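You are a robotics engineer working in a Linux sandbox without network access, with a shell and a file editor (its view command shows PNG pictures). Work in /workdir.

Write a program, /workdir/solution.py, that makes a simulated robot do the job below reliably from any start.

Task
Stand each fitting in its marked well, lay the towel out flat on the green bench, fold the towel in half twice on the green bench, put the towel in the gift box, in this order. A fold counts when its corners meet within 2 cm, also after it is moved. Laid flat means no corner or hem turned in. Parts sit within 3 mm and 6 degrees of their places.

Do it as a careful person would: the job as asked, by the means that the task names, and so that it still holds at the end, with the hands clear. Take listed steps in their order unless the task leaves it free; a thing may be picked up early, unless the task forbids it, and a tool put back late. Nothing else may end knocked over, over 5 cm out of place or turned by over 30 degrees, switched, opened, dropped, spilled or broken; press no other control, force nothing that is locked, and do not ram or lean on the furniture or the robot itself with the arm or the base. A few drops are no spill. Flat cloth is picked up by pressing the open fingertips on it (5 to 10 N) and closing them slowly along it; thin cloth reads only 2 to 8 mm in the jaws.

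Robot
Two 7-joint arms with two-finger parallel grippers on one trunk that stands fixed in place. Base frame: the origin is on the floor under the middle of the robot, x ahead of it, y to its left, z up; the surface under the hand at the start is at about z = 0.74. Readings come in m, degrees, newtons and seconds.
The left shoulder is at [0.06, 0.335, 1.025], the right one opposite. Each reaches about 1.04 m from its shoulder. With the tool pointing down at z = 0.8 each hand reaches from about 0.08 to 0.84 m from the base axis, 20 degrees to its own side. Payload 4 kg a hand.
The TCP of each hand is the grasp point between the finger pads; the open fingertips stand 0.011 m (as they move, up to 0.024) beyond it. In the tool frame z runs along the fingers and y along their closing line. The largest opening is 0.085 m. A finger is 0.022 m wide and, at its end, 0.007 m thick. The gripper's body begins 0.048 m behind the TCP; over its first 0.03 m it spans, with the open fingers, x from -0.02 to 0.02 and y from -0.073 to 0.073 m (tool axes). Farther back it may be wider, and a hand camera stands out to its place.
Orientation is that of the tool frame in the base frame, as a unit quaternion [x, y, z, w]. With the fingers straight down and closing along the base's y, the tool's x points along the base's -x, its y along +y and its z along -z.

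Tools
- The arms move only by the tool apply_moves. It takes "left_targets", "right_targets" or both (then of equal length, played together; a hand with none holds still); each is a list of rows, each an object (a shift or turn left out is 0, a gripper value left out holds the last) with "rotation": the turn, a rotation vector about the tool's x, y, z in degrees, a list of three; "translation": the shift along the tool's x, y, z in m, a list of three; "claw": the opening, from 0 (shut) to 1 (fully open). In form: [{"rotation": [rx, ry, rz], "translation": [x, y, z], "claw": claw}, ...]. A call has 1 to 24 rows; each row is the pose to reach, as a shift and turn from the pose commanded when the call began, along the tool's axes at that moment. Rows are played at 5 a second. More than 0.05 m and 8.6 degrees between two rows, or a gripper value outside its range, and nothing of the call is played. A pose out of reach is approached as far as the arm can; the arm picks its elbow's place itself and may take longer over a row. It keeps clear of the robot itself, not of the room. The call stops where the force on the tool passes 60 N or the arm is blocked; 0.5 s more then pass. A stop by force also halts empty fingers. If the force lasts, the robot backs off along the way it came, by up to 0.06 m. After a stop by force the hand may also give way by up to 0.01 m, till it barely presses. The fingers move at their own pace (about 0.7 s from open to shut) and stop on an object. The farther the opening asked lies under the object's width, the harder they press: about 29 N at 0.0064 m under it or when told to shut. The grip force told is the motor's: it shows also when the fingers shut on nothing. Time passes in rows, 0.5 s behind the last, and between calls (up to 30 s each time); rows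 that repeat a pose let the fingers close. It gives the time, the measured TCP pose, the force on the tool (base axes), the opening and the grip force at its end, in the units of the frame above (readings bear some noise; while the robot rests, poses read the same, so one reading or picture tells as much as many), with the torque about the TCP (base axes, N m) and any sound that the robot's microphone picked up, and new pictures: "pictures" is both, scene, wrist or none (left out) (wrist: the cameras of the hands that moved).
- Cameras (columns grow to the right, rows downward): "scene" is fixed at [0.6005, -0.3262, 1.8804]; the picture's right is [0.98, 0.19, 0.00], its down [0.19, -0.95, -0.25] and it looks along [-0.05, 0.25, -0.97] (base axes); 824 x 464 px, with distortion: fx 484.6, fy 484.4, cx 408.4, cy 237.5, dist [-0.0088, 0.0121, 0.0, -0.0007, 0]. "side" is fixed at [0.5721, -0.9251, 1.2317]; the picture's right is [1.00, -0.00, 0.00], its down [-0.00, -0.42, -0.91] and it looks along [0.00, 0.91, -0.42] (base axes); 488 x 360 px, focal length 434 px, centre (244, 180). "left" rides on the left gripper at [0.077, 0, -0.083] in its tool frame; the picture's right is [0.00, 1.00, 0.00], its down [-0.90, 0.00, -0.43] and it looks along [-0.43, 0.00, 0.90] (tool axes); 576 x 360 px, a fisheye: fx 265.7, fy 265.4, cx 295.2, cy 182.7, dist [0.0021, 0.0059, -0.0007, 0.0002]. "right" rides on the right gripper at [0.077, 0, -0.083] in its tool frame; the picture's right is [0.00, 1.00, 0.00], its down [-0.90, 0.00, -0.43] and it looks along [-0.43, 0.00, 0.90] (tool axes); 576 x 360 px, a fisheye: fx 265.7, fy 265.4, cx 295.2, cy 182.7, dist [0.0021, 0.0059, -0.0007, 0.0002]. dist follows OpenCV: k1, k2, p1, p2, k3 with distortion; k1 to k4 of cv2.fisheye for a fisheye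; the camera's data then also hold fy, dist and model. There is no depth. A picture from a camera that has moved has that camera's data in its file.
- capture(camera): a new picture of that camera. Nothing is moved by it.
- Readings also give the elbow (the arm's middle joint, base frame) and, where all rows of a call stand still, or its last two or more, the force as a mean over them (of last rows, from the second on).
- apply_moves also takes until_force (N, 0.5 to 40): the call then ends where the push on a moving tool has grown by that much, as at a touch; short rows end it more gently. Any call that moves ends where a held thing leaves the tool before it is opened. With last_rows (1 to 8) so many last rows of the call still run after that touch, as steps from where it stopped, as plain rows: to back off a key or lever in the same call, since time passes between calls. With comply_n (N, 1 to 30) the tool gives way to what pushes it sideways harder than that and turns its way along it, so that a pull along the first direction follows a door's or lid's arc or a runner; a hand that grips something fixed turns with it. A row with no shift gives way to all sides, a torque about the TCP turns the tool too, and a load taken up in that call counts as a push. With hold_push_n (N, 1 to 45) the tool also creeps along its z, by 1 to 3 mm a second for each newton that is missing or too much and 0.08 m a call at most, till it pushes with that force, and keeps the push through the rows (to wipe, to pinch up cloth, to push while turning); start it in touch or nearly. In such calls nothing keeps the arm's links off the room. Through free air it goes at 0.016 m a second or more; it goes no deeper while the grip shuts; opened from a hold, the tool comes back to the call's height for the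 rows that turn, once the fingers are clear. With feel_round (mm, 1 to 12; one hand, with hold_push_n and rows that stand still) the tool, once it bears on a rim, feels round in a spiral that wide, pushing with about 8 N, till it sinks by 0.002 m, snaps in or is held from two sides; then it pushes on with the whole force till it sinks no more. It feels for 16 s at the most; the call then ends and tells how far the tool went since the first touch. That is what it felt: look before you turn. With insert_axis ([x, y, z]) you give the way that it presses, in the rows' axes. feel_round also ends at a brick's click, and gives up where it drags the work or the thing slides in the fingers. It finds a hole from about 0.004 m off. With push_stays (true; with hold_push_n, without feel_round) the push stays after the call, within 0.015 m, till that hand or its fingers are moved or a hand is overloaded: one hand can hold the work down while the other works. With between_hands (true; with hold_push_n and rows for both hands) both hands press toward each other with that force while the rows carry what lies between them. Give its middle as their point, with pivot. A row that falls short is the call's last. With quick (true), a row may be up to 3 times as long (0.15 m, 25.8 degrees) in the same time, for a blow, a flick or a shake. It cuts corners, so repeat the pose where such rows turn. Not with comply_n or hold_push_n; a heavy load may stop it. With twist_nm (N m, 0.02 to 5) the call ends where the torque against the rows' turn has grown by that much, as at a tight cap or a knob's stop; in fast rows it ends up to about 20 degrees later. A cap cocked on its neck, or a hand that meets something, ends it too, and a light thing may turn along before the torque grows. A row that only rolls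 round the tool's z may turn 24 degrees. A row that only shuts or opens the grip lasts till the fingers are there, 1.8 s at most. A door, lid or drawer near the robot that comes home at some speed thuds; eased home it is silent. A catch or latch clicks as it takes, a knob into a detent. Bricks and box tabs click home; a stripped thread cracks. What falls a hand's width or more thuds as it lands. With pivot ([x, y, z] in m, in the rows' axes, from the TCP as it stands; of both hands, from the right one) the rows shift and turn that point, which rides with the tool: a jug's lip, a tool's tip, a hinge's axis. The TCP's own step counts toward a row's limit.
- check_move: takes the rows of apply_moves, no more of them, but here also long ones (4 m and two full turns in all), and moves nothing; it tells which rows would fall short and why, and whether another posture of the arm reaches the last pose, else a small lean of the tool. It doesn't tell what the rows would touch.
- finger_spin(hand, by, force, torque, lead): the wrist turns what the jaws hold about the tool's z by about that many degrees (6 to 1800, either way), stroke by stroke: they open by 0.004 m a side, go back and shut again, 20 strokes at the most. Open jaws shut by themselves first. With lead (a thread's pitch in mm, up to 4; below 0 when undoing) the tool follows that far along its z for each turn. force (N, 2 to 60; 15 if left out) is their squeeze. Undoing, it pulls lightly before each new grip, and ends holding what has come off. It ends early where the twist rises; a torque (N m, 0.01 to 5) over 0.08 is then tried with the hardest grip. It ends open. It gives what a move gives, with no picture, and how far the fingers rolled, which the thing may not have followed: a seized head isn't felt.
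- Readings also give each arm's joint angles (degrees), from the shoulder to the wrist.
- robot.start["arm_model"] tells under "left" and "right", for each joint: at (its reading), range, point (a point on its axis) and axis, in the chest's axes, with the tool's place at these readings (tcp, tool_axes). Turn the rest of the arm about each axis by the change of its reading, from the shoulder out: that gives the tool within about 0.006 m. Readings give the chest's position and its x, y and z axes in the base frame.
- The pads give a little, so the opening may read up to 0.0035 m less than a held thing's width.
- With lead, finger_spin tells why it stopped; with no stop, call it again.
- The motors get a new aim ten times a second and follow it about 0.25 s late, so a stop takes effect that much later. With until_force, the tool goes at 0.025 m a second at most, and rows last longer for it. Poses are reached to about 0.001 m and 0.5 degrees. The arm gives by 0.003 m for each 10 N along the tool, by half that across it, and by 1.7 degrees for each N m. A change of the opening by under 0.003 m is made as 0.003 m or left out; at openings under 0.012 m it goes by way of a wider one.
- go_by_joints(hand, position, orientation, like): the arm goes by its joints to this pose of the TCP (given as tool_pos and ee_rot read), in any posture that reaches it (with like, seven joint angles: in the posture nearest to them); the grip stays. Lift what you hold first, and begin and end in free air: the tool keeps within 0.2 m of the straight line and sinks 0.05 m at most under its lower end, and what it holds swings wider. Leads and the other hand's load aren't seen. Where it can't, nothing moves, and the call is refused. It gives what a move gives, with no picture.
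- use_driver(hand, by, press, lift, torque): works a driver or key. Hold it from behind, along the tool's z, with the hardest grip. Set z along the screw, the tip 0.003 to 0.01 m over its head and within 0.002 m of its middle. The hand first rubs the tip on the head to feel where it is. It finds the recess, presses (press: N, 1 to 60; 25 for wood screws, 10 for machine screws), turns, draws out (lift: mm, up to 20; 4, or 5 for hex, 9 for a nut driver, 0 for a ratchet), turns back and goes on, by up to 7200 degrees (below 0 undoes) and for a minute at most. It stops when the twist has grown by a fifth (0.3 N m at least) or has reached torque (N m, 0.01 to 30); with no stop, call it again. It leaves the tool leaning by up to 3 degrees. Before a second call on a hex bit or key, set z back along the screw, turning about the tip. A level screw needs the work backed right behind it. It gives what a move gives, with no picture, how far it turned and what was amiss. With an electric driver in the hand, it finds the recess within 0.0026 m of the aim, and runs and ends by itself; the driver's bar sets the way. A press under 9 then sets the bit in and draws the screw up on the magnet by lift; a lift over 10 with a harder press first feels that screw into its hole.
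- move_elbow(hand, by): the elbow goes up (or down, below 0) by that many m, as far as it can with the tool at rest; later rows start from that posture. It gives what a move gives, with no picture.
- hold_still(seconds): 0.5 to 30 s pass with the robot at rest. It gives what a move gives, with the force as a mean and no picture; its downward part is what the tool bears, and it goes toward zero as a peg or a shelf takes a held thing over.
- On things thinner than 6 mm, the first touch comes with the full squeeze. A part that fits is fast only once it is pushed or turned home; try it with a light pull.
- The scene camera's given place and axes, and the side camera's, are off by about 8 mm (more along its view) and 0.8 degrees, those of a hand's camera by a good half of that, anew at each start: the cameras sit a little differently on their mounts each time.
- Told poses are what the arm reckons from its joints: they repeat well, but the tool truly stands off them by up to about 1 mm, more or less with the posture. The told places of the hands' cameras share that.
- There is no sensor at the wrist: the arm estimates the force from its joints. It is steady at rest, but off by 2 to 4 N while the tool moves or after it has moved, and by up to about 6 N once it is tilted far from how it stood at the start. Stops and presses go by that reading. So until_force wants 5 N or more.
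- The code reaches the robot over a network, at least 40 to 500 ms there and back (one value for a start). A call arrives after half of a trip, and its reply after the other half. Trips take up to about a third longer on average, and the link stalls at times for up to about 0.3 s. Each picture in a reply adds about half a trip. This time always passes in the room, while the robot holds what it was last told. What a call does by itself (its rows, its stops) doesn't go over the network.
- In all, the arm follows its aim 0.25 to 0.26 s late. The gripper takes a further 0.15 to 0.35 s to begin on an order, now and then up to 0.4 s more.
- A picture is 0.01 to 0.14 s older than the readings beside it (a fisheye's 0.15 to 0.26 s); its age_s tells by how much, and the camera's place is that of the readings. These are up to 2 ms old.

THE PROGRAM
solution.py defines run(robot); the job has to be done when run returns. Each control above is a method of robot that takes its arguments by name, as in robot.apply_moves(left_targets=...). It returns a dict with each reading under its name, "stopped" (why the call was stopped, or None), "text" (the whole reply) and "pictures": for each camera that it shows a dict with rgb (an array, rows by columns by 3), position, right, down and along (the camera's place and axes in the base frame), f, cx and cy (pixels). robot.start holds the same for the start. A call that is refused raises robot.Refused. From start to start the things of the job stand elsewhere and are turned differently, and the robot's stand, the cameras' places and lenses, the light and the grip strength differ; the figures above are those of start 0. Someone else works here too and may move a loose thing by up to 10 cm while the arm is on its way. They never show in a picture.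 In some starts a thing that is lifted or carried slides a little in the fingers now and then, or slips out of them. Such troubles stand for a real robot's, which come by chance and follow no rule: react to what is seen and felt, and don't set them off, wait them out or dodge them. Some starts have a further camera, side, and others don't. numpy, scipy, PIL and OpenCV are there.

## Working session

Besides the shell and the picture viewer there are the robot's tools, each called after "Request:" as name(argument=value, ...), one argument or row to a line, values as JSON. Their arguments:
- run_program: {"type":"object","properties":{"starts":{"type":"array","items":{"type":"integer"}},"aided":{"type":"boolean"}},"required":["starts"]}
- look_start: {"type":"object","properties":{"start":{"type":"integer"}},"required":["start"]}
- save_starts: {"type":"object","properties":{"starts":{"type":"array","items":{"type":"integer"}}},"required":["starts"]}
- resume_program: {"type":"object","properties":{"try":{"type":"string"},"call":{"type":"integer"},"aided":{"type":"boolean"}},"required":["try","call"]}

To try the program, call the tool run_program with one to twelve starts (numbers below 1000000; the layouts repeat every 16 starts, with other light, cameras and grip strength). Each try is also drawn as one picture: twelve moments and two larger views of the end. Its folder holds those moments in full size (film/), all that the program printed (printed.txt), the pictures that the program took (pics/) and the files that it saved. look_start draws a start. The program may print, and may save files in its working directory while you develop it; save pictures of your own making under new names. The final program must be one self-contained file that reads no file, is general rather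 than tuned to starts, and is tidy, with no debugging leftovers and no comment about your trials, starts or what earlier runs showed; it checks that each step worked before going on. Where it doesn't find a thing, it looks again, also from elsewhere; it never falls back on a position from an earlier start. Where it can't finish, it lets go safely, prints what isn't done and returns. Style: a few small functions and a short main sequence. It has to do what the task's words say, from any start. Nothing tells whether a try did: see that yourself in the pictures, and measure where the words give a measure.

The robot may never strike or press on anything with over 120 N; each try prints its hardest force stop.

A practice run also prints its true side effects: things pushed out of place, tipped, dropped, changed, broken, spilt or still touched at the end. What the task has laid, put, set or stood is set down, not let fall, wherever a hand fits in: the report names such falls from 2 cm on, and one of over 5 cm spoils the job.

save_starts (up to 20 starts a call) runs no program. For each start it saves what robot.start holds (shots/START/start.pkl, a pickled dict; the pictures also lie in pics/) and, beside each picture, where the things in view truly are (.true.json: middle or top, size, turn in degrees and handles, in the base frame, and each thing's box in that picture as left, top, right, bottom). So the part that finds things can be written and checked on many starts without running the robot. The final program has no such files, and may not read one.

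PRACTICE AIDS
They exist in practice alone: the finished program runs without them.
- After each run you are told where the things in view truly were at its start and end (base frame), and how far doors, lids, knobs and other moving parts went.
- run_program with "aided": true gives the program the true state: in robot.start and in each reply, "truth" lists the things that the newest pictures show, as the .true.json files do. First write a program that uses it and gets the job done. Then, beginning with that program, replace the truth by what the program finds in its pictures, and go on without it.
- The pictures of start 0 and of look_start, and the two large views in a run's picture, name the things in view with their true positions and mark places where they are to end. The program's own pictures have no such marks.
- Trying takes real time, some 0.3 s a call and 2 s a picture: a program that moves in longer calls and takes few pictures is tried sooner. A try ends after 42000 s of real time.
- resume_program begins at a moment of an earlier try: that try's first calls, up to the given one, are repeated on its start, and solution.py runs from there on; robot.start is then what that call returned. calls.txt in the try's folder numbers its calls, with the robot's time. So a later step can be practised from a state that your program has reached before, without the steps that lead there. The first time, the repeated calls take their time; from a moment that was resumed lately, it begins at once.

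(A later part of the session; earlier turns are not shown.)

```bash
cd /workdir; cat dev/p1_core.py dev/p2*.py
```

```text
"""Pack the gift box: fittings into their wells, then the towel laid flat, folded twice and put in.

A pose is an array (x, y, z, heading, tilt, roll): the TCP, the direction of the hand's camera side,
the lean of the fingers toward that side, and their lean along the closing line (m and degrees).
"""
import collections
import contextlib
import itertools

import cv2
import numpy as np
from scipy import ndimage
from scipy.optimize import least_squares
from scipy.spatial.transform import Rotation

HANDS = ("left", "right")
OTHER = {"left": "right", "right": "left"}
OPEN = 0.085
FINGERTIP = 0.023
CAMERA = np.array([0.077, 0.0, -0.083])
BENCH_Z = 0.74
NOTHING = np.array([[9.0, 0, 0, 0]])
TRUNK = np.array([(0, -0.2, 1.02, 0.085), (0, 0, 1.02, 0.085), (0, 0.2, 1.02, 0.085), (0, 0, 0.85, 0.085)])
HAND_BALLS = np.array([(0, 0, 0, 0.025), (0, 0.04, -0.04, 0.033), (0, -0.04, -0.04, 0.033), (0, 0, -0.09, 0.045),
                       (0, 0, -0.16, 0.048), (0, 0, -0.23, 0.05), (0.077, 0, -0.09, 0.04)])


class Failed(Exception):
    """The job can't be finished."""


class Mishap(Exception):
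    """A step went wrong and has to be begun again."""


# ---------------------------------------------------------------- geometry

def norm(v):
    return np.linalg.norm(v, axis=-1)


def unit(v):
    return np.asarray(v, float) / norm(v)


def cross(a, b):
    return a[..., 0] * b[..., 1] - a[..., 1] * b[..., 0]


def along(degrees):
    return np.stack([np.cos(np.radians(degrees)), np.sin(np.radians(degrees))], -1)


def bearing(v):
    return np.degrees(np.arctan2(v[1], v[0]))


def wrap(degrees, period=360):
    return (degrees + period / 2) % period - period / 2


def raised(xy, z):
    return np.concatenate([xy, np.broadcast_to(z, xy.shape[:-1])[..., None]], -1)


def axes_of(pose):
    turn = Rotation.from_euler("ZYX", [pose[3], -pose[4], pose[5]], degrees=True)
    return turn.as_matrix() * [1, -1, -1]


def pose_at(xy, z, heading=0.0, tilt=0.0, roll=0.0, point=(0, 0, FINGERTIP)):
    """The pose that brings a point of the tool, by default the fingertips, to a place."""
    pose = np.array([xy[0], xy[1], z, heading, tilt, roll], float)
    pose[:3] -= axes_of(pose) @ point
    return pose


def shifted(pose, xy=(0, 0), z=0.0):
    return pose + np.array([xy[0], xy[1], z, 0, 0, 0])


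def aloft(pose):
    return shifted(pose, z=max(BENCH_Z + 0.2 - pose[2], 0))


def fill_in(tracks, step, turn=8.0):
    """Even steps through the poses of one or two hands (hand, pose, 6), without the first pose."""
    parts = []
    for a, b in zip(tracks.swapaxes(0, 1), tracks.swapaxes(0, 1)[1:]):
        count = max(norm((b - a)[:, :3]).max() / step, np.abs(b - a)[:, 3:].sum(1).max() / turn, 1)
        parts.extend(np.linspace(a, b, int(np.ceil(count)) + 1)[1:])
    return np.array(parts).swapaxes(0, 1)


# ---------------------------------------------------------------- arms

class Arm:
    """Kinematics of one arm, to foresee its joint limits and its distance from walls and the other arm."""

    def __init__(self, start, hand):
        model, chest = start["arm_model"][hand], np.array(start["chest position"])
        self.side = 1 if hand == "left" else -1
        self.at, self.limits = np.radians(model["at"]), np.radians(model["range"])
        self.points, self.axes = np.array(model["point"]) + chest, np.array(model["axis"])
        self.tcp, self.tool = np.array(model["tcp"]) + chest, np.array(model["tool_axes"]).T
        self.walls, self.other = np.array([9.0, 9.0]), None

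    def azimuth(self, xy):
        return bearing(np.asarray(xy)[:2] - self.points[1, :2])

    def forward(self, q):
        turn, shift, points, axes = np.eye(3), np.zeros(3), [], []
        own_turns = Rotation.from_rotvec(self.axes * (q - self.at)[:, None]).as_matrix()
        for point, axis, own in zip(self.points, self.axes, own_turns):
            points.append(turn @ point + shift)
            axes.append(turn @ axis)
            turn, shift = turn @ own, shift + turn @ (point - own @ point)
        return turn @ self.tcp + shift, turn @ self.tool, np.array(points), np.array(axes)

    def solve(self, q, pose, elbow=None):
        """Joints for a pose by the least motion from q, or with the elbow's swivel given."""
        goal = axes_of(pose)
        for _ in range(30):
            tcp, tool, points, axes = self.forward(q)
            miss = np.r_[pose[:3] - tcp, Rotation.from_matrix(goal @ tool.T).as_rotvec()]
            jacobian = np.vstack([np.cross(axes, tcp - points).T, axes.T])
            if elbow is not None:
                miss = np.r_[miss, 0.2 * (elbow - q[2])]
                jacobian = np.vstack([jacobian, 0.2 * np.eye(7)[2]])
            if norm(miss) < 0.002:
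                return q
            step = jacobian.T @ np.linalg.solve(jacobian @ jacobian.T + 1e-4 * np.eye(len(miss)), miss)
            q = q + step * min(1, 0.4 / np.abs(step).max())
        return None

    def posture(self, pose):
        """Joints for a pose with the elbow up and a little inward."""
        azimuth = self.azimuth(pose)
        seed = np.radians([-self.side * azimuth, 30, 0, 90, 0, 60, self.side * (azimuth - pose[3])])
        return self.solve(seed, pose, elbow=0.1 + 0.1 * self.side)

    def balls(self, q):
        """Balls (x, y, z, radius) that cover the arm; the first seven are its links."""
        tcp, tool, points, _ = self.forward(q)
        links = np.vstack([np.linspace(*points[[1, 3]], 5)[2:], np.linspace(*points[[3, 5]], 5)[1:]])
        return np.vstack([np.c_[links, np.full(7, 0.06)], np.c_[tcp + HAND_BALLS[:, :3] @ tool.T, HAND_BALLS[:, 3]]])

    def clearance(self, q, other):
        own, other = self.balls(q), np.vstack([other, TRUNK, (*self.points[1] * (1, -1, 1), 0.08)])
        apart = norm(own[:, None, :3] - other[:, :3]) - own[:, 3:] - other[:, 3]
        return min(apart.min(), (self.walls - own[:, :2] - own[:, 3:]).min(), own[:7, 2].min() - BENCH_Z - 0.11)

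    def slack(self, q, other=None):
        """The room left to joint limits and obstacles, in m (a degree counts as 4 mm)."""
        if q is None:
            return -1.0
        joints = min((q - self.limits[:, 0]).min(), (self.limits[:, 1] - q).min(), (q[3] - 0.25) / 2)
        return min(np.degrees(joints) * 0.004, self.clearance(q, self.other if other is None else other))

    def rehearse(self, poses, q=None):
        """The least slack on the way through some poses, and the joints at the end."""
        q = self.posture(poses[0]) if q is None else q
        least = self.slack(q)
        for pose in fill_in(np.array([[poses[0], *poses]]), 0.06, 15)[0]:
            if q is None or least < -0.05:
                return min(least, -0.05), None
            before, q = q, self.solve(q, pose)
            least = min(least, self.slack(q), 1 if q is None else (0.7 - np.abs(q - before).max()) / 5)
        return least, q

    def first_fit(self, ways, enough=0.02):
        """The first of some lists of poses that leaves enough slack, else the one that leaves most."""
        tried = []
        for way in ways:
            tried.append((self.rehearse(way)[0], way))
            if tried[-1][0] >= enough:
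                break
        return max(tried, key=lambda entry: entry[0])


class Rig:
    """The robot, moved by poses in the base frame."""

    def __init__(self, robot):
        self.robot = robot
        self.arms = {hand: Arm(robot.start, hand) for hand in HANDS}
        self.heading = {hand: -arm.side * robot.start[hand + "_joint angles"][6] for hand, arm in self.arms.items()}
        self.camera_fix = {hand: np.zeros(6) for hand in HANDS}
        self.note(robot.start)

    def note(self, reply):
        self.reply = reply
        for hand, arm in self.arms.items():
            self.arms[OTHER[hand]].other = arm.balls(self.joints(hand))

    def keep_within(self, walls):
        for arm in self.arms.values():
            arm.walls = walls

    def pose(self, hand):
        turn = Rotation.from_quat(self.reply[hand + "_ee_rot"]).as_matrix() * [1, -1, -1]
        heading, tilt, roll = Rotation.from_matrix(turn).as_euler("ZYX", degrees=True)
        self.heading[hand] += wrap(heading - self.heading[hand])
        return np.r_[self.reply[hand + "_tool_pos"], self.heading[hand], -tilt, roll]

    def tip(self, hand):
        pose = self.pose(hand)
        return pose[:3] + axes_of(pose)[:, 2] * FINGERTIP

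    def width(self, hand):
        return self.reply[hand + "_width"]

    def joints(self, hand):
        return np.radians(self.reply[hand + "_joint angles"])

    def tracks(self, ways, step):
        return fill_in(np.array([np.vstack([self.pose(hand), ways[hand]]) for hand in ways]), step)

    def rehearse(self, ways, measure=Arm.slack, elbows=()):
        """The least slack, or clearance, at the start and on the way of some hands that move together."""
        joints, least = {hand: self.joints(hand) for hand in HANDS}, []
        for hand, elbow in zip(ways, elbows):
            joints[hand] = self.arms[hand].solve(joints[hand], self.pose(hand), elbow)
            if joints[hand] is None:
                return -1.0, -1.0
        for poses in [(), *self.tracks(ways, 0.04).swapaxes(0, 1)]:
            joints.update({hand: self.arms[hand].solve(joints[hand], pose) for hand, pose in zip(ways, poses)})
            if any(q is None for q in joints.values()):
                return least[0], -1.0
            least.append(min(measure(self.arms[hand], joints[hand], self.arms[OTHER[hand]].balls(joints[OTHER[hand]]))
                             for hand in ways))
        return least[0], min(least)

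    def move(self, ways, grip=None, step=0.04, rest=0, ease=False, **options):
        """Takes each hand through its poses, with one opening or one per row; tells if it fell short."""
        first, least = self.rehearse(ways, Arm.clearance)
        if least < min(first - 0.003, -0.005):
            raise Mishap("a move would leave an arm no room")
        origins = {hand: self.pose(hand) for hand in ways}
        tracks = self.tracks(ways, step)
        if ease:
            padded = np.concatenate([np.array([*origins.values()])[:, None]] * 5 + [tracks] + [tracks[:, -1:]] * 5, 1)
            tracks = np.lib.stride_tricks.sliding_window_view(padded, 6, axis=1).mean(-1)
        tracks = np.concatenate([tracks] + [tracks[:, -1:]] * rest, 1)
        for first in range(0, tracks.shape[1], 24):
            targets = {}
            for hand, track in zip(ways, tracks):
                origin = track[first - 1] if first else origins[hand]
                rows = [self.row(origin, pose) for pose in track[first:first + 24]]
                if grip is not None:
                    openings = np.atleast_1d(grip)
                    for index, row in enumerate(rows, first):
                        row["claw"] = float(openings[min(index, len(openings) - 1)] / OPEN)
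                targets[hand + "_targets"] = rows
                self.heading[hand] = track[first + len(rows) // 2, 3]
            self.note(self.robot.apply_moves(**targets, **options))
            short = max(norm(self.pose(hand)[:3] - track[first:first + 24][-1, :3]) for hand, track in zip(ways, tracks))
            if self.reply["stopped"] or short > 0.03 and "hold_push_n" not in options:
                return True
        return False

    @staticmethod
    def row(origin, pose):
        back = axes_of(origin).T
        return {"translation": (back @ (pose - origin)[:3]).tolist(),
                "rotation": Rotation.from_matrix(back @ axes_of(pose)).as_rotvec(degrees=True).tolist()}

    def stay(self, hands, grip=None, rows=1, **options):
        return self.move({hand: self.pose(hand) for hand in hands}, grip, rest=rows - 1, **options)

    def lift(self, hands, by, grip=None, step=0.03):
        return self.move({hand: shifted(self.pose(hand), z=by) for hand in hands}, grip, step)

    def travel(self, hand, goal, then=(), grip=None):
        """Takes an empty hand to a pose, arriving in a posture that suits the poses that follow."""
        arm, here = self.arms[hand], self.pose(hand)
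        needed = min(0.01, arm.slack(self.joints(hand)) - 0.003)
        aside = shifted((here + goal) / 2, (0, 0.12 * arm.side))
        for route in ([goal], [aside, goal], [shifted(aside, (-0.12, 0), 0.05), goal]):
            slack, q = arm.rehearse([here, *route], self.joints(hand))
            if slack > max(needed, -0.05) and abs(q[2]) < 1.0:
                if self.move({hand: route}, grip):
                    raise Mishap("a hand was stopped on its way")
                if abs(q[2]) > 0.6 or arm.rehearse([goal, *then], q)[0] < 0.025:
                    self.set_posture(hand, goal)
                return
        if grip is not None and abs(grip - self.width(hand)) > 0.004:
            self.stay([hand], grip)
        for pose in [aloft(here), *fill_in(np.array([[aloft(here), aloft(goal)]]), 0.25, 70)[0]]:
            self.set_posture(hand, pose)
        if norm(self.pose(hand)[:3] - goal[:3]) > 0.004 and self.move({hand: goal}):
            raise Mishap("a hand was stopped on its way")

    def set_posture(self, hand, pose):
        """Goes to a pose by the joints, into the arm's usual posture, if there is room; wide swings are made aloft."""
        arm, here, station = self.arms[hand], self.pose(hand), pose
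        q = arm.posture(pose)
        if arm.slack(q) < 0 or np.abs(q - self.joints(hand)).max() < 0.15:
            return
        if np.abs(q - self.joints(hand)).max() > 0.5:
            station, q = aloft(pose), arm.posture(aloft(pose))
            if arm.slack(q) < 0 or self.rehearse({hand: aloft(here)}, Arm.clearance)[1] < 0:
                return
            if aloft(here)[2] > here[2] + 0.01 and self.move({hand: aloft(here)}):
                raise Mishap("a hand was stopped on its way")
        if min(arm.clearance(between, arm.other) for between in np.linspace(self.joints(hand), q, 12)[1:]) > 0.005:
            self.go_by_joints(hand, station, q)
        if station[2] > pose[2]:
            self.move({hand: pose})

    def go_by_joints(self, hand, pose, q):
        with contextlib.suppress(self.robot.Refused):
            self.note(self.robot.go_by_joints(
                hand=hand, position=pose[:3].tolist(), like=np.degrees(q).tolist(),
                orientation=Rotation.from_matrix(axes_of(pose)).as_quat().tolist()))
            self.heading[hand] = pose[3]

    def make_room(self, ways):
        """Swings the elbows, with the hands at rest, if the moves to come leave too little room."""
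        best = self.rehearse(ways)[1], ()
        if min(self.pose(hand)[2] for hand in ways) < 0.9:
            for hand in ways:
                if best[0] < 0.025 and abs(self.joints(hand)[2]) > 0.2:
                    self.note(self.robot.move_elbow(hand=hand, by=0.15))
            return
        for elbows in itertools.product((0.25, 0.55, -0.05, 0.85), repeat=len(ways)):
            if best[0] < 0.05:
                best = max(best, (self.rehearse(ways, elbows=elbows)[1] - 0.005, elbows))
        for hand, elbow in sorted(zip(ways, best[1]), key=lambda entry: entry[1] - self.joints(entry[0])[2]):
            arm, here, q = self.arms[hand], self.pose(hand), self.joints(hand)
            for swivel in np.linspace(q[2], elbow, int(abs(elbow - q[2]) / 0.35 + 1.7))[1:]:
                q = arm.solve(q, here, swivel)
                if arm.slack(q) < 0.01:
                    break
                self.go_by_joints(hand, here, q)

    def park(self, hand):
        goal = pose_at((0.34, 0.36), 1.08) if hand == "left" else pose_at((0.42, -0.36), 1.05, 0, 10)
        if norm(self.pose(hand) - goal) > 2 or norm(self.pose(hand)[:3] - goal[:3]) > 0.02:
            self.travel(hand, goal, grip=OPEN)

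    def look(self, hand):
        """A picture from a hand's camera, once the hand has come to rest."""
        self.stay([hand], pictures="wrist")
        return View(hand, self.reply["pictures"][hand], self.pose(hand), self.camera_fix[hand])

    def look_at(self, hand, xy, distance, turn=0.0, tilts=(25, 15, 35, 5, 45, -5, 55, -15)):
        """Brings a hand's camera to face a place on the bench and takes a picture."""
        arm = self.arms[hand]
        focus = CAMERA + distance * np.array([-0.37, 0, 0.93])
        ways = ([pose_at(xy, BENCH_Z, arm.azimuth(xy) + turn + extra, tilt, point=focus)]
                for extra in (0, -35, 35) for tilt in tilts)
        self.travel(hand, arm.first_fit(ways)[1][0], grip=OPEN)
        return self.look(hand)


# ---------------------------------------------------------------- pictures

class View:
    """A picture from a hand's fisheye camera, with a correction of the camera's told place."""

    def __init__(self, hand, picture, pose, fix):
        self.hand, self.picture, self.pose, self.rgb = hand, picture, pose, picture["rgb"]
        told = np.array([picture["right"], picture["down"], picture["along"]]).T
        self.position = picture["position"] + told @ fix[:3]
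        self.axes = told @ Rotation.from_rotvec(fix[3:]).as_matrix()
        self.focal = np.array([picture["f"], picture["fy"]])
        self.centre = np.array([picture["cx"], picture["cy"]])
        self.angles = np.linspace(0, 2, 400)
        self.radii = self.angles * np.polyval([*picture["dist"][::-1], 1], self.angles ** 2)

    def corrected(self, fix):
        return View(self.hand, self.picture, self.pose, fix)

    def pixels(self, xy, z):
        seen = (raised(xy, z) - self.position) @ self.axes
        off = norm(seen[..., :2]) + 1e-9
        radius = np.interp(np.arctan2(off, seen[..., 2]), self.angles, self.radii)
        return seen[..., :2] * (radius / off)[..., None] * self.focal + self.centre

    def ground(self, pixels, z):
        flat = (pixels - self.centre) / self.focal
        off = norm(flat)[..., None] + 1e-9
        angle = np.interp(off, self.radii, self.angles)
        rays = np.concatenate([flat / off * np.sin(angle), np.cos(angle)], -1) @ self.axes.T
        return self.position[:2] + rays[..., :2] * (z - self.position[2]) / rays[..., 2:]

    def colours(self, xy, z):
        where = self.pixels(xy, z).astype(np.float32)
        return cv2.remap(self.rgb.astype(np.float32), where[..., 0], where[..., 1], cv2.INTER_LINEAR)

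    def tints(self, xy, z):
        """Greenness, warmth and brightness at some places, as log ratios to those of the bench."""
        picture = tints_of(self.rgb[::4, ::4]).reshape(3, -1)
        plain = picture[:, (picture[2] > 3.5) & (picture[1] < 0.6)]
        greenest = plain[0] > np.percentile(plain[0], 92) - 0.04
        return tints_of(self.colours(xy, z)) - np.median(plain[:, greenest], axis=1)[:, None, None]

    def sees(self, xy, z):
        """Which places are in the picture and not behind the open fingers."""
        off = self.pixels(xy, z) - self.centre
        size = np.array(self.rgb.shape[1::-1])
        inside = (np.abs(off + self.centre - size / 2) < size / 2 - 3).all(-1) & (norm(off / self.focal) < 1.02)
        tool = axes_of(self.pose)
        eye = (self.position - self.pose[:3]) @ tool
        rays = (raised(xy, z) - self.position) @ tool
        front = eye + rays * ((eye[0] - 0.013) / np.maximum(-rays[..., :1], 1e-6))
        side, depth = np.abs(front[..., 1]), front[..., 2]
        hidden = (depth < 0.017) & (side > 0.027) & (side < 0.07 - np.minimum(depth, 0)) | (depth < -0.042)
        return inside & ~hidden


class Grid:
    """A raster of places seen from above: rows run along x, columns along y."""

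    def __init__(self, low, high, cell):
        self.low, self.cell = np.array(low, float), cell
        self.xy = np.stack(np.meshgrid(*[np.arange(a, b, cell) for a, b in zip(low, high)], indexing="ij"), -1)

    def place(self, index):
        return self.low + np.asarray(index) * self.cell


def largest(mask):
    labels, count = ndimage.label(mask)
    return labels == 1 + np.argmax(np.bincount(labels.ravel())[1:]) if count else mask


def tints_of(rgb):
    red, green, blue = np.moveaxis(np.log(cv2.GaussianBlur(rgb.astype(np.float32), (0, 0), 0.8) + 8), -1, 0)
    return np.array([green - 0.7 * red - 0.3 * blue, red - blue, green])


def edge_ring(view, centre, radius, z, signal, inward, outward):
    """Pixels where a signal falls most steeply on rays that cross a circle."""
    rays, steps = along(np.arange(0, 360, 7.5)), np.arange(radius - inward, radius + outward, 0.0002)
    places = centre + rays[:, None] * steps[None, :, None]
    slope = ndimage.gaussian_filter1d(signal(view.colours(places, z)), 3.5, axis=1, order=1)
    steepest = slope.argmin(1)
    found = places[np.arange(len(rays)), steepest][(steepest > 2) & (steepest < len(steps) - 3)]
    return view.pixels(found, z)


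# ---------------------------------------------------------------- bench and box

WELL_X = np.array([-0.093, -0.033, 0.027, 0.085])
WELL_Y = -0.094
WELL_RADII = np.array([0.0198, 0.0228, 0.0183, 0.0183])
WELL_KINDS = ("plug", "strainer", "hook", "hook")
FLOOR_Z, INSERT_Z, RIM_Z = BENCH_Z + 0.004, BENCH_Z + 0.014, BENCH_Z + 0.035
BOX_HALF = np.array([0.125, 0.131])
COMPARTMENT, COMPARTMENT_HALF = np.array([0.0, 0.0375]), np.array([0.121, 0.0895])
PATTERN_HALF = np.array([0.118, 0.124])
MOUNT_PLAY = np.repeat([0.005, 0.008], 3)


def on_box(box, xy):
    """Places given in the frame of a box (x, y, yaw), in the base frame."""
    return box[:2] + np.asarray(xy) @ along(np.array([box[2], box[2] + 90]))


def from_box(box, xy):
    return (xy - box[:2]) @ along(np.array([box[2], box[2] + 90])).T


def in_box(box, xy, margin=0.0):
    return (np.abs(from_box(box, xy)) < BOX_HALF + margin).all(-1)


def in_compartment(box, xy, margin=0.0):
    return (np.abs(from_box(box, xy) - COMPARTMENT) < COMPARTMENT_HALF + margin).all(-1)


def wells_of(box):
    return on_box(box, np.c_[WELL_X, np.full(4, WELL_Y)])


def find_bench(views):
    """The low and high corner of the green top."""
    grid = Grid((0.05, -0.7), (1.15, 0.8), 0.004)
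    seen = np.array([view.sees(grid.xy, BENCH_Z) for view in views])
    green = np.array([view.tints(grid.xy, BENCH_Z)[0] > -0.05 for view in views])
    top = largest(ndimage.binary_opening((green & seen).sum(0) > seen.sum(0) * 0.5, iterations=2))
    if top.sum() * grid.cell ** 2 < 0.2:
        raise Failed("the green bench isn't in sight")
    spans = []
    for other in (1, 0):
        across = seen.any(0) & (top.sum(1 - other, keepdims=True) * grid.cell > 0.2)
        spans.append(np.flatnonzero(top.sum(other) > 0.4 * across.sum(other) + 5)[[0, -1]])
    return grid.place(np.transpose(spans))


def box_pattern(cell, filled):
    """How the box looks from above: a light floor beside a dark insert with labels and wells, some filled."""
    x, y = np.moveaxis(Grid(-PATTERN_HALF, PATTERN_HALF + 0.001, cell).xy, -1, 0)
    pattern = (y > -0.059).astype(np.float32)
    for index, (well_x, radius) in enumerate(zip(WELL_X, WELL_RADII)):
        pattern[np.hypot(x - well_x, y - WELL_Y) < radius - 0.001] = 0.15 if index < filled else 0.8
        pattern[(np.abs(x - well_x - radius - 0.007) < 0.004) & (np.abs(y - WELL_Y) < 0.02)] = 0.4
    return pattern - cv2.GaussianBlur(pattern, (0, 0), 8)


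def find_box(view, near, within=0.13, filled=0):
    """The box (x, y, yaw) near a guess of it, or None."""
    own = Grid(-BOX_HALF - within, BOX_HALF + within, 0.002)
    pattern, best = box_pattern(own.cell, filled), (0.38, None)
    for yaw in near[2] + np.arange(-18, 19, 3):
        frame = np.r_[near[:2], yaw]
        places = on_box(frame, own.xy)
        light = np.log(view.colours(places, INSERT_Z)[..., 0] + 10)
        seen = view.sees(places, INSERT_Z).astype(np.float32)
        level = cv2.GaussianBlur(light * seen, (0, 0), 8) / (cv2.GaussianBlur(seen, (0, 0), 8) + 1e-3)
        detail = (light - level) * seen
        energy = cv2.matchTemplate(detail ** 2, np.ones_like(pattern), cv2.TM_CCORR)
        match = cv2.matchTemplate(detail, pattern, cv2.TM_CCORR) / np.sqrt((energy + 30) * (pattern ** 2).sum())
        if match.max() > best[0]:
            corner = own.place(np.unravel_index(match.argmax(), match.shape))
            best = match.max(), np.r_[on_box(frame, corner + PATTERN_HALF), yaw]
    return best[1]


def well_rim(view, centre, index):
    """Pixels round the light floor that shows in a well."""
    pixels = edge_ring(view, centre, WELL_RADII[index], FLOOR_Z + 0.005, lambda rgb: rgb[..., 0], 0.008, 0.005)
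    return pixels[view.sees(view.ground(pixels, INSERT_Z), INSERT_Z)]


def rim_misfit(view, pixels, centre, index):
    return np.maximum(*[norm(view.ground(pixels, z) - centre) for z in (FLOOR_Z, INSERT_Z)]) - WELL_RADII[index]


def fit_mounts(views, box):
    """The corrections of both cameras' places, and the box, that suit the wells in some pictures; or None."""
    def parts(guess):
        fixes = dict(zip(HANDS, guess[:12].reshape(2, 6)))
        centres = wells_of(guess[12:15]) + guess[15:].reshape(-1, 1, 2)
        return fixes, [view.corrected(fixes[view.hand]) for view in views], centres

    def errors(guess):
        return np.concatenate([rim_misfit(view, rim[index], centre[index], index)
                               for view, centre, rim in zip(*parts(guess)[1:], rims) for index in range(4)])

    def misfit(guess):
        return np.r_[0.5 * np.tanh(errors(guess) / 0.0006), guess[:12] / np.tile(MOUNT_PLAY, 2), guess[15:] / 0.0007]

    guess, seen = np.r_[np.zeros(12), box, np.zeros(2 * len(views))], [find_box(view, box, 0.03) for view in views]
    if any(found is None for found in seen):
        return None
    sightings = zip(views, map(wells_of, seen))
    for _ in range(3):
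        rims = [[well_rim(view, centre[index], index) for index in range(4)] for view, centre in sightings]
        guess = least_squares(misfit, guess, x_scale="jac").x
        sightings = zip(*parts(guess)[1:])
    return (parts(guess)[0], guess[12:15]) if np.percentile(np.abs(errors(guess)), 75) < 0.001 else None


def calibrate(rig, box):
    """Corrects both hand cameras by looking at the wells from several sides; gives the box, or None."""
    views = []
    for hand, turns in (("left", (45, -45)), ("right", (-80, 0, 80))):
        rig.park(OTHER[hand])
        views += [rig.look_at(hand, wells_of(box).mean(0), 0.22, turn) for turn in turns]
    rig.camera_fix, box = fit_mounts(views, box) or (rig.camera_fix, None)
    return box


class Site:
    """The bench, the box, and the places where the towel is worked."""

    def __init__(self, bench, box):
        self.bench, self.box = bench, box

    @property
    def middle(self):
        return np.array([max(self.bench[0, 0] + 0.18, 0.49), min(self.box[1] + 0.385, self.bench[1, 1] - 0.26)])

    @property
    def hanging(self):
        return np.array([min(self.bench[1, 0] - 0.18, 0.66), self.middle[1] - 0.24])


def survey(rig):
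    """Finds the bench and the box and calibrates the cameras."""
    rig.move({"left": pose_at((0.5, 0.22), 1.05, 0, 25), "right": pose_at((0.5, -0.18), 1.05, 0, 25)}, OPEN)
    views = [rig.look(hand) for hand in HANDS]
    bench = find_bench(views)
    rig.keep_within(bench[1] - 0.02)
    for share in ((0.25, 0.25), (0.3, 0.45), (0.6, 0.3), (0.25, 0.25)):
        spot = bench[0] + share * (bench[1] - bench[0])
        views.append(rig.look_at("right", spot, 0.4))
        box = find_box(views[-1], np.r_[spot, 0], 0.2)
        if box is not None:
            box = calibrate(rig, box)
        if box is not None:
            bench = find_bench([view.corrected(rig.camera_fix[view.hand]) for view in views])
            rig.keep_within(bench[1] - 0.009)
            return Site(bench, box)
    raise Failed("the gift box isn't found")


def follow_box(rig, site, filled):
    """Looks whether the box has been moved, and notes its new place."""
    rig.park("left")
    for turn in (0, -50, 50):
        box = find_box(rig.look_at("right", site.box[:2], 0.36, turn), site.box, filled=filled)
        if box is not None:
            if norm(box[:2] - site.box[:2]) > 0.005 or abs(box[2] - site.box[2]) > 4:
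                site.box = box
            return
    raise Failed("the gift box isn't found again")
```

```bash
cd /workdir; cat dev/p3*.py dev/p4*.py
```

```text
# ---------------------------------------------------------------- fittings

Shape = collections.namedtuple("Shape", "foot_radius foot_height grip_height dip profile")
SHAPES = {
    "plug": Shape(0.019, 0.012, 0.028, 28, ((0, 19), (12, 19), (13, 5), (27, 5), (28, 8), (34, 8))),
    "strainer": Shape(0.022, 0.010, 0.029, 34, ((0, 22), (10, 22), (11, 5), (29, 5), (30, 7), (36, 7))),
    "hook": Shape(0.0175, 0.005, 0.032, 12, ((0, 17.5), (2, 17.5), (13, 7), (28, 7), (29, 11), (38, 11)))}
PAD = (0, 0, 0.017)
CARRY = 0.046
LOOKOUTS = (("right", (0.72, 0.25)), ("right", (0.45, 0.1)), ("left", (0.6, 0.6)), ("right", (0.8, 0.1)), ("left", (0.3, 0.6)))


def find_fittings(view, site, kind):
    """The rough places of loose things on the bench that may be a fitting of some kind, the likeliest first."""
    grid, z = Grid(site.bench[0] + 0.012, site.bench[1] - 0.012, 0.0015), BENCH_Z + 0.012
    greenness, warmth, light = view.tints(grid.xy, z)
    unseen = ndimage.binary_dilation(~view.sees(grid.xy, z), iterations=2)
    blocked = in_box(site.box, grid.xy, 0.003) | ndimage.binary_dilation(warmth > 0.6, iterations=4)
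    blocked |= in_box(site.box, view.position[:2] + (grid.xy - view.position[:2])
                      * (view.position[2] - RIM_Z) / (view.position[2] - z), 0.003)
    teal = (greenness > 0.12) & (warmth < -0.2)
    odd = ndimage.binary_closing(((greenness < -0.06) | teal | (light < -1.0)) & ~blocked, iterations=2)
    odd |= ndimage.binary_fill_holes(odd & ~unseen)
    found = []
    for thinnest, smallest in ((4, 0.0004), (2, 0.00012)):
        labels, count = ndimage.label(ndimage.binary_opening(odd, iterations=thinnest))
        for blob in (labels == label for label in range(1, count + 1)):
            place = grid.xy[blob].mean(0)
            known = any(norm(place - other) < 0.03 for *_, other in found)
            if smallest < blob.sum() * grid.cell ** 2 < 0.004 and not unseen[blob].any() and not known:
                darkest, dark, brightest = np.percentile(light[blob], [10, 30, 95])
                if teal[blob].mean() > 0.08:
                    found.append((0, True, (place + grid.xy[blob & teal].mean(0)) / 2))
                elif darkest < -0.15 and brightest > darkest + 0.2 and np.median(greenness[blob]) < -0.05:
                    found.append((dark - thinnest, False, place))
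    return [place for _, hook, place in sorted(found, key=lambda entry: entry[0]) if hook == (kind == "hook")]


def centre_of(view, kind, guess):
    """The exact middle of a fitting's round foot in a picture from above, or None."""
    z, radius = BENCH_Z + SHAPES[kind].foot_height, SHAPES[kind].foot_radius

    def unlike_bench(rgb):
        shade = np.log(rgb + 8) - np.log(rgb[:, -8:].mean(1, keepdims=True) + 8)
        return np.tanh(2 * np.abs(shade.mean(-1)) + 6 * norm(shade - shade.mean(-1, keepdims=True)))

    for span in (0.009, 0.005, 0.003):
        edge = view.ground(edge_ring(view, guess, radius, z, unlike_bench, span, span + 0.002), z)
        if len(edge) < 20:
            return None
        fit = least_squares(lambda c: norm(edge - c[:2]) - c[2], np.r_[guess, radius], loss="cauchy", f_scale=0.0005)
        guess = fit.x[:2]
    return guess if abs(fit.x[2] - radius) < 0.0015 and np.median(np.abs(fit.fun)) < 0.0007 else None


def edges_of(view, kind, head, way, z):
    """The edges that a fitting shows, in mm round its head; if it is tipped, that points toward a bearing."""
    heights, radii = np.transpose(SHAPES[kind].profile) / 1000
    level, steep = along(-90 if way is None else SHAPES[kind].dip)
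    axis, side = np.r_[level * along(way or 0), -steep], np.r_[along((way or 0) + 90), 0]
    steps = np.linspace(0, heights[-1], 60)[:, None, None]
    points = (steps - heights[-1] + 0.004) * axis \
        + np.interp(steps, heights, radii) * (along(np.arange(0, 360, 15)) @ [side, np.cross(axis, side)])
    pixels = view.pixels(head + points[..., :2], BENCH_Z + points[..., 2] - points[..., 2].min())
    rings = (view.ground(pixels, z) - head) * 1000 + 50
    whole, upper_end = np.zeros((2, 101, 101), np.uint8)
    for picture, parts in ((whole, rings), (upper_end, rings[-1:] if way is None else rings[:1])):
        for part in parts:
            cv2.fillConvexPoly(picture, np.int32(part[:, ::-1] * 16), 1, shift=4)
    return np.maximum(*(ndimage.gaussian_gradient_magnitude(np.float32(picture), 1) for picture in (whole, 0.6 * upper_end)))


def head_of(view, kind, guess):
    """The place of a fitting's head, and its bearing from the foot if it is tipped."""
    grid, z, fits = Grid(guess - 0.08, guess + 0.08, 0.001), BENCH_Z + 0.013, []
    slopes = [ndimage.gaussian_gradient_magnitude(tint, 0.6) for tint in view.tints(grid.xy, z)]
    edges = np.tanh(np.average(slopes, 0, (8, 1, 1)) / 0.012).astype(np.float32)
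    for name, way in itertools.product(("plug", "strainer") if kind == "plug" else (kind,), (None, *range(0, 360, 6))):
        near = guess if way is None else guess + 0.012 * along(way)
        match = cv2.matchTemplate(edges, edges_of(view, name, near, way, z), cv2.TM_CCOEFF_NORMED)
        fits.append((match.max(), name, grid.place(np.unravel_index(match.argmax(), match.shape)) + 0.05, way))
    score, name, head, way = max(fits, key=lambda fit: fit[0])
    if score < 0.33 or name != kind:
        raise Mishap(f"that isn't the {kind}")
    return head, way


def holding(kind, xy, foot_z, heading, tilt):
    """The pose in which the pads hold a fitting by its head."""
    return pose_at(xy, foot_z + SHAPES[kind].grip_height, heading, tilt, point=PAD)


def grip_head(rig, hand, pose):
    """Comes down round a fitting's head and closes on it; tells whether it is held."""
    rig.move({hand: shifted(pose, z=0.03)}, 0.042, rest=1)
    if rig.move({hand: pose}, step=0.005, until_force=8):
        return False
    rig.move({hand: pose})
    rig.stay([hand], [0.03, 0.02, 0.0], rows=3)
    return 0.007 < rig.width(hand) < 0.026


def draw_into_reach(rig, hand, place):
    """Draws a tipped fitting over the bench toward the middle of the arm's reach, turning it a little."""
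    arm = rig.arms[hand]
    azimuth = arm.azimuth(place)
    shift = 0.06 * np.sign(0.55 - norm(place - arm.points[1, :2])) * along(azimuth)
    above, down, drawn = arm.first_fit(
        [pose_at(place + share * shift, BENCH_Z + up, azimuth + 30 * share, tilt, point=PAD)
         for share, up in ((0, 0.11), (0, 0.012), (1, 0.016))] for tilt in (10, 20, 0, 30, 40))[1]
    rig.travel(hand, above, [down, drawn], 0.075)
    rig.move({hand: shifted(down, z=0.035)}, 0.075)
    if not rig.move({hand: down}, step=0.005, until_force=8):
        rig.stay([hand], [0.055, 0.035, 0.015], rows=4)
        rig.move({hand: drawn}, step=0.005, until_force=10)
    rig.stay([hand], 0.075)
    rig.lift([hand], 0.07)


def set_upright(rig, hand, kind, head, way):
    """Takes a tipped fitting by its head and tilts the hand till the foot is down."""
    arm = rig.arms[hand]
    azimuth = arm.azimuth(head)
    slack, (above, down, *swing, standing) = arm.first_fit(
        [*(pose_at(head, BENCH_Z + up, azimuth + heading, tilt, point=PAD)
           for up, heading in ((0.1, turn), (0.007 - 0.00018 * tilt, turn), (0.04, turn), (0.045, end))),
         *(holding(kind, head, BENCH_Z + up, azimuth + end, min(tilt + 80, 65)) for up in (0.018, 0.002))]
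        for tilt in (-25, -12, 0) for turn in wrap(way - azimuth + np.array([0, 12, -12]))
        for end in np.sign(turn) * np.array([40, 0]))
    if slack < 0.005:
        draw_into_reach(rig, hand, head - 0.01 * along(way))
        return
    rig.travel(hand, above, [down, *swing, standing], OPEN)
    if grip_head(rig, hand, down) and not rig.move({hand: swing}, step=0.015):
        rig.move({hand: standing}, step=0.003, until_force=6)
    rig.stay([hand], [0.03, 0.045], rows=2)
    lifted = shifted(rig.pose(hand), z=0.08)
    rig.move({hand: [lifted, np.r_[lifted[:4], 10, 0]]}, step=0.025)


def round_box(box, place, well):
    """The stations of a way to a well that keeps a carried fitting over the bench, beside the box."""
    (x, y), (far, side) = from_box(box, place), BOX_HALF + 0.05
    corners = [(far, side)] * int(y > BOX_HALF[1] and x < far) + [(far, -side)] * int(y > -BOX_HALF[1])
    return on_box(box, corners + [(from_box(box, well)[0] - 0.02, -side)])


def plan_carry(rig, site, kind, place, well):
    """A hand and its poses: looking at the fitting, gripping, carrying, before the well, over it, in it."""
    def ways(arm):
        for swing in (0, -30, 30, -60, 60, -90, 90, -120, 120, -150, 150, 180, -180):
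            for tilt in (25, 35, 15, 45):
                first, second = arm.azimuth(place), arm.azimuth(well) + swing
                stations = [place, *round_box(site.box, place, well), well - 0.05 * along(second), well]
                headings = [*np.linspace(first, second, len(stations) - 2), second, second]
                yield [pose_at(place, BENCH_Z + 0.18, first, tilt, point=CAMERA),
                       holding(kind, place, BENCH_Z, first, tilt),
                       *(holding(kind, xy, BENCH_Z + CARRY, heading, tilt) for xy, heading in zip(stations, headings)),
                       holding(kind, well, FLOOR_Z, second, tilt)]

    plans = []
    for hand in ("right", "left"):
        rig.park(OTHER[hand])
        plans.append((*rig.arms[hand].first_fit(ways(rig.arms[hand])), hand))
        if plans[-1][0] >= 0.006:
            break
    slack, poses, hand = max(plans, key=lambda plan: plan[0])
    if slack < 0:
        raise Mishap(f"the {kind} is out of reach")
    return hand, poses


def pick_fitting(rig, site, kind, place, well):
    """Follows a fitting if it was moved, rights it if it tipped, and lifts it; gives the hand and its poses."""
    for _ in range(8):
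        hand, poses = plan_carry(rig, site, kind, place, well)
        rig.park(OTHER[hand])
        rig.travel(hand, poses[0], poses[1:], OPEN)
        view = rig.look(hand)
        near = [xy for xy in find_fittings(view, site, kind) if norm(xy - place) < 0.15]
        if not near:
            break
        place = min(near, key=lambda xy: norm(xy - place))
        if norm(place - view.position[:2]) > 0.02:
            continue
        centre = centre_of(view, kind, place)
        head, way = head_of(view, kind, place) if centre is None else (centre, None)
        if way is not None:
            set_upright(rig, hand, kind, head, way)
            continue
        poses[1:3] = [holding(kind, head, BENCH_Z + up, *poses[1][3:5]) for up in (0, CARRY)]
        if grip_head(rig, hand, poses[1]) and not rig.move({hand: poses[2]}, step=0.015):
            return hand, poses[1:]
        let_go(rig, hand)
    raise Mishap(f"the {kind} wasn't picked up")


def let_go(rig, hand):
    rig.stay([hand], min(max(rig.width(hand) + 0.009, 0.02), OPEN))
    rig.lift([hand], 0.06)


def well_centre(view, box, index):
    """The middle of a well in a picture from above, or None."""
    centre = wells_of(box)[index]
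    for _ in range(2):
        rim = well_rim(view, centre, index)
        if len(rim) < 20:
            return None
        fit = least_squares(lambda c: rim_misfit(view, rim, c, index), centre, loss="cauchy", f_scale=0.0004)
        centre = fit.x
    return centre if np.median(np.abs(fit.fun)) < 0.0006 else None


def seat_fitting(rig, hand, seated):
    """Lowers a held fitting into its well; tells whether it went all the way down."""
    rig.move({hand: shifted(seated, z=0.013)}, step=0.015)
    rig.move({hand: shifted(seated, z=0.012)})
    rig.move({hand: shifted(seated, z=-0.002)}, step=0.002, until_force=6)
    return rig.pose(hand)[2] < seated[2] + 0.004 and rig.width(hand) > 0.007


def stand_fitting(rig, site, index, place):
    """Takes the fitting at a place to a well, or back to where it stood if it won't go in."""
    kind, well = WELL_KINDS[index], wells_of(site.box)[index]
    hand, (gripped, *route, over, seated) = pick_fitting(rig, site, kind, place, well)
    if not rig.move({hand: route}, step=0.03):
        centre = well_centre(rig.look(hand), site.box, index)
        if centre is not None and not rig.move({hand: shifted(over, centre - well)}, step=0.02):
            if seat_fitting(rig, hand, shifted(seated, centre - well)):
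                let_go(rig, hand)
                return
    if rig.width(hand) > 0.007:
        rig.lift([hand], over[2] - rig.pose(hand)[2])
        if not rig.move({hand: [*route[::-1], shifted(gripped, z=0.012)]}, step=0.025):
            rig.move({hand: shifted(gripped, z=-0.002)}, step=0.002, until_force=6)
    let_go(rig, hand)
    follow_box(rig, site, index)
    raise Mishap(f"the {kind} didn't get into its well")


def stand_fittings(rig, site):
    for index, kind in enumerate(WELL_KINDS):
        tried = 0
        for hand, share in LOOKOUTS * 4:
            try:
                rig.park(OTHER[hand])
                places = find_fittings(rig.look_at(hand, site.bench[0] + share * np.ptp(site.bench, axis=0), 0.36), site, kind)
                if places:
                    stand_fitting(rig, site, index, places[tried % len(places)])
                    break
            except Mishap:
                tried += 1
        else:
            raise Failed(f"the {kind} isn't in its well")


# ---------------------------------------------------------------- seeing the towel

CLOTH_Z = BENCH_Z + 0.004
Corner = collections.namedtuple("Corner", "point edges angle clean")


class Outline:
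    """The towel's outline, seen from above in one or more pictures."""

    def __init__(self, views, bench):
        self.grid = Grid(bench[0] - 0.02, bench[1], 0.0015)
        self.views = views
        cloth, bare, seen = np.zeros((3, *self.grid.xy.shape[:2]), bool)
        for view in views:
            greenness, warmth, light = view.tints(self.grid.xy, CLOTH_Z)
            sees = view.sees(self.grid.xy, CLOTH_Z)
            seen |= sees
            cloth |= sees & (warmth > 0.7)
            bare |= sees & (warmth < 0.3) & (greenness > -0.08) & (light > -0.9)
        self.mask = ndimage.binary_fill_holes(largest(ndimage.binary_opening(cloth & ~bare, iterations=2)))
        self.area = self.mask.sum() * self.grid.cell ** 2
        self.line = self.trace() if self.area > 0.002 else np.zeros((0, 2))
        self.hidden = self.at(ndimage.binary_dilation(~seen, iterations=5), self.line)
        self.middle = self.grid.xy[self.mask].sum(0) / max(self.mask.sum(), 1)

    def trace(self):
        """Points round the outline, 2 mm apart and anticlockwise."""
        ring = max(cv2.findContours(self.mask.astype(np.uint8), cv2.RETR_EXTERNAL, cv2.CHAIN_APPROX_NONE)[0], key=len)
        ring = ndimage.gaussian_filter1d(self.grid.place(ring[:, 0, ::-1]), 1.5, axis=0, mode="wrap")
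        way = np.r_[0, np.cumsum(norm(np.diff(ring, axis=0)))]
        return np.stack([np.interp(np.arange(0, way[-1], 0.002), way, side) for side in ring.T], -1)

    def at(self, raster, xy):
        return ndimage.map_coordinates(raster, np.moveaxis(xy - self.grid.low, -1, 0) / self.grid.cell, order=0)

    def corners(self):
        """The outline's tips; a clean one is square and has straight edges."""
        ahead, behind = (np.roll(self.line, shift, 0) - self.line for shift in (-14, 14))
        angles = np.degrees(np.arctan2(cross(ahead, behind), (ahead * behind).sum(1))) % 360
        found = []
        for index in np.flatnonzero((angles < 135) & (angles == ndimage.minimum_filter1d(angles, 25, mode="wrap"))):
            sides = [self.line[(index + way * np.arange(4, 26)) % len(self.line)] for way in (1, -1)]
            edges = np.array([unit(side[11:].mean(0) - side[:11].mean(0)) for side in sides])
            angle = wrap(bearing(edges[1]) - bearing(edges[0]))
            wavy = max(np.std(cross(side, edge)) for side, edge in zip(sides, edges))
            point, clean = self.line[index], abs(angle - 90) < 17 and wavy < 0.0015
            if clean:
                middles = [side.mean(0) for side in sides]
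                point = middles[0] + edges[0] * cross(middles[1] - middles[0], edges[1]) / cross(*edges)
                clean = norm(point - self.line[index]) < 0.008
            if not self.hidden[index]:
                found.append(Corner(point if clean else self.line[index], edges, angle, clean))
        return found

    def hem(self, start, end):
        """The share of the way between two places along which the outline's border or a hem on the cloth shows."""
        way = unit(end - start)
        places = start + np.arange(0.05, norm(end - start) - 0.05, 0.002)[:, None, None] * way \
            + np.arange(-0.036, 0.036, 0.001)[:, None] * along(bearing(way) + 90)
        cloth = self.at(self.mask, places)
        shows = ndimage.morphological_gradient(np.float32(cloth), (1, 5))
        for view in self.views:
            light = np.log(view.colours(places, CLOTH_Z + 0.003)[..., :2].sum(-1) + 16)
            detail = np.abs(ndimage.gaussian_filter(light, (2, 1.2), order=(0, 2))) * view.sees(places, CLOTH_Z)
            shows = np.maximum(shows, np.clip(detail / (3 * np.median(detail[cloth]) + 0.003) - 0.5, 0, 1) * cloth)
        offsets = np.abs(np.linspace(-1, 1, shows.shape[1]))
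        best = -100.0 * (offsets > 0.6)
        for row in shows:
            best = row + np.maximum(best, ndimage.maximum_filter1d(best, 3) - 0.2)
        return best[offsets < 0.6].max() / len(shows)

    def rectangle(self):
        """The middle, the unit axes (short side, long side) and the size of the rectangle that fits best."""
        turn = cv2.minAreaRect((self.line * 1000).astype(np.float32))[2]
        axes = along(np.array([turn, turn + 90]))
        axes = axes[np.argsort(np.ptp(self.line @ axes.T, axis=0))]
        own = self.line @ axes.T
        share = np.abs(own - (own.min(0) + own.max(0)) / 2) / np.ptp(own, axis=0)
        sides = np.array([[np.median(own[(share.argmax(1) == k) & (sign * (own[:, k] - own[:, k].mean()) > 0), k])
                           for k in (0, 1)] for sign in (-1, 1)])
        return sides.mean(0) @ axes, axes, sides[1] - sides[0]

    def end(self, side):
        """The middle of the rectangle's left or right short side, and the way out of it."""
        centre, (across, length), _ = self.rectangle()
        outward = length * np.sign(length[1]) * side
        aside, out = (self.line - centre) @ across, (self.line - centre) @ outward
        reach = np.median(out[(out > 0) & (np.abs(aside) < 0.03)])
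        flanks = [np.median(aside[(np.abs(out - reach + 0.03) < 0.018) & (sign * aside > 0)]) for sign in (1, -1)]
        return centre + np.mean(flanks) * across + reach * outward, outward


def layer_gap(view, corner, inward, z):
    """How far the top layer's corner, found by the shading along its hems, lies from the tips that stick out below."""
    own = Grid((-0.03, -0.03), (0.1, 0.1), 0.001)
    _, warmth, light = view.tints(corner + own.xy @ inward, z)
    cloth = largest(warmth > 0.7)
    near = (own.xy < 0.05).all(-1) & ndimage.binary_dilation(cloth, iterations=3)
    if not near.any():
        return np.inf
    nearest = ndimage.distance_transform_edt(~ndimage.binary_erosion(cloth, iterations=3), return_indices=True)[1]
    light, hems = light[tuple(nearest)] + 0.03 * cloth, 0
    for turn in (np.asarray, np.transpose):
        steps = np.tanh(ndimage.gaussian_filter(turn(light), (1.2, 2), order=(1, 0)) / 0.012)
        hems += turn(np.max([np.mean([np.roll(steps, (-round(slope * k), -k), (0, 1)) for k in range(3, 40)], 0)
                             for slope in np.linspace(-0.24, 0.24, 9)], 0))
    tips = [own.xy[near][hems[near].argmax()], *own.xy[cloth][(own.xy[cloth] @ along(np.array([22, 68])).T).argmin(0)]]
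    return max(norm(a - b) for a, b in itertools.combinations(tips, 2))


def hanging_tips(view, under):
    """Rays (origin, point) to the low tips of the towel that hangs over a place."""
    grid = Grid((-0.2, BENCH_Z + 0.05), (0.2, 1.3), 0.0015)
    xy, z = under + grid.xy[..., :1] * along(bearing(under - view.position[:2]) + 90), grid.xy[..., 1]
    cloth = largest(ndimage.binary_opening(view.sees(xy, z) & (view.tints(xy, z)[1] > 0.42)))
    if cloth.any(0).sum() < 25:
        return []
    hem = np.where(cloth.any(1), cloth.argmax(1), len(z[0]))
    lows, count = ndimage.label((hem <= ndimage.minimum_filter1d(hem, 31) + 1) & (hem < hem.min() + 40))
    columns = [int(np.flatnonzero(lows == label).mean()) for label in range(1, count + 1)]
    return [(view.position, np.r_[xy[column, 0], z[0, hem[column]]]) for column in columns]


def meeting(rays):
    """The place nearest to some rays (origin, point), and by how much it misses them."""
    across = [np.eye(3) - np.outer(unit(point - origin), unit(point - origin)) for origin, point in rays]
    place = np.linalg.solve(sum(across), sum(plane @ origin for plane, (origin, _) in zip(across, rays)))
    return place, max(norm(plane @ (place - origin)) for plane, (origin, _) in zip(across, rays))
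```

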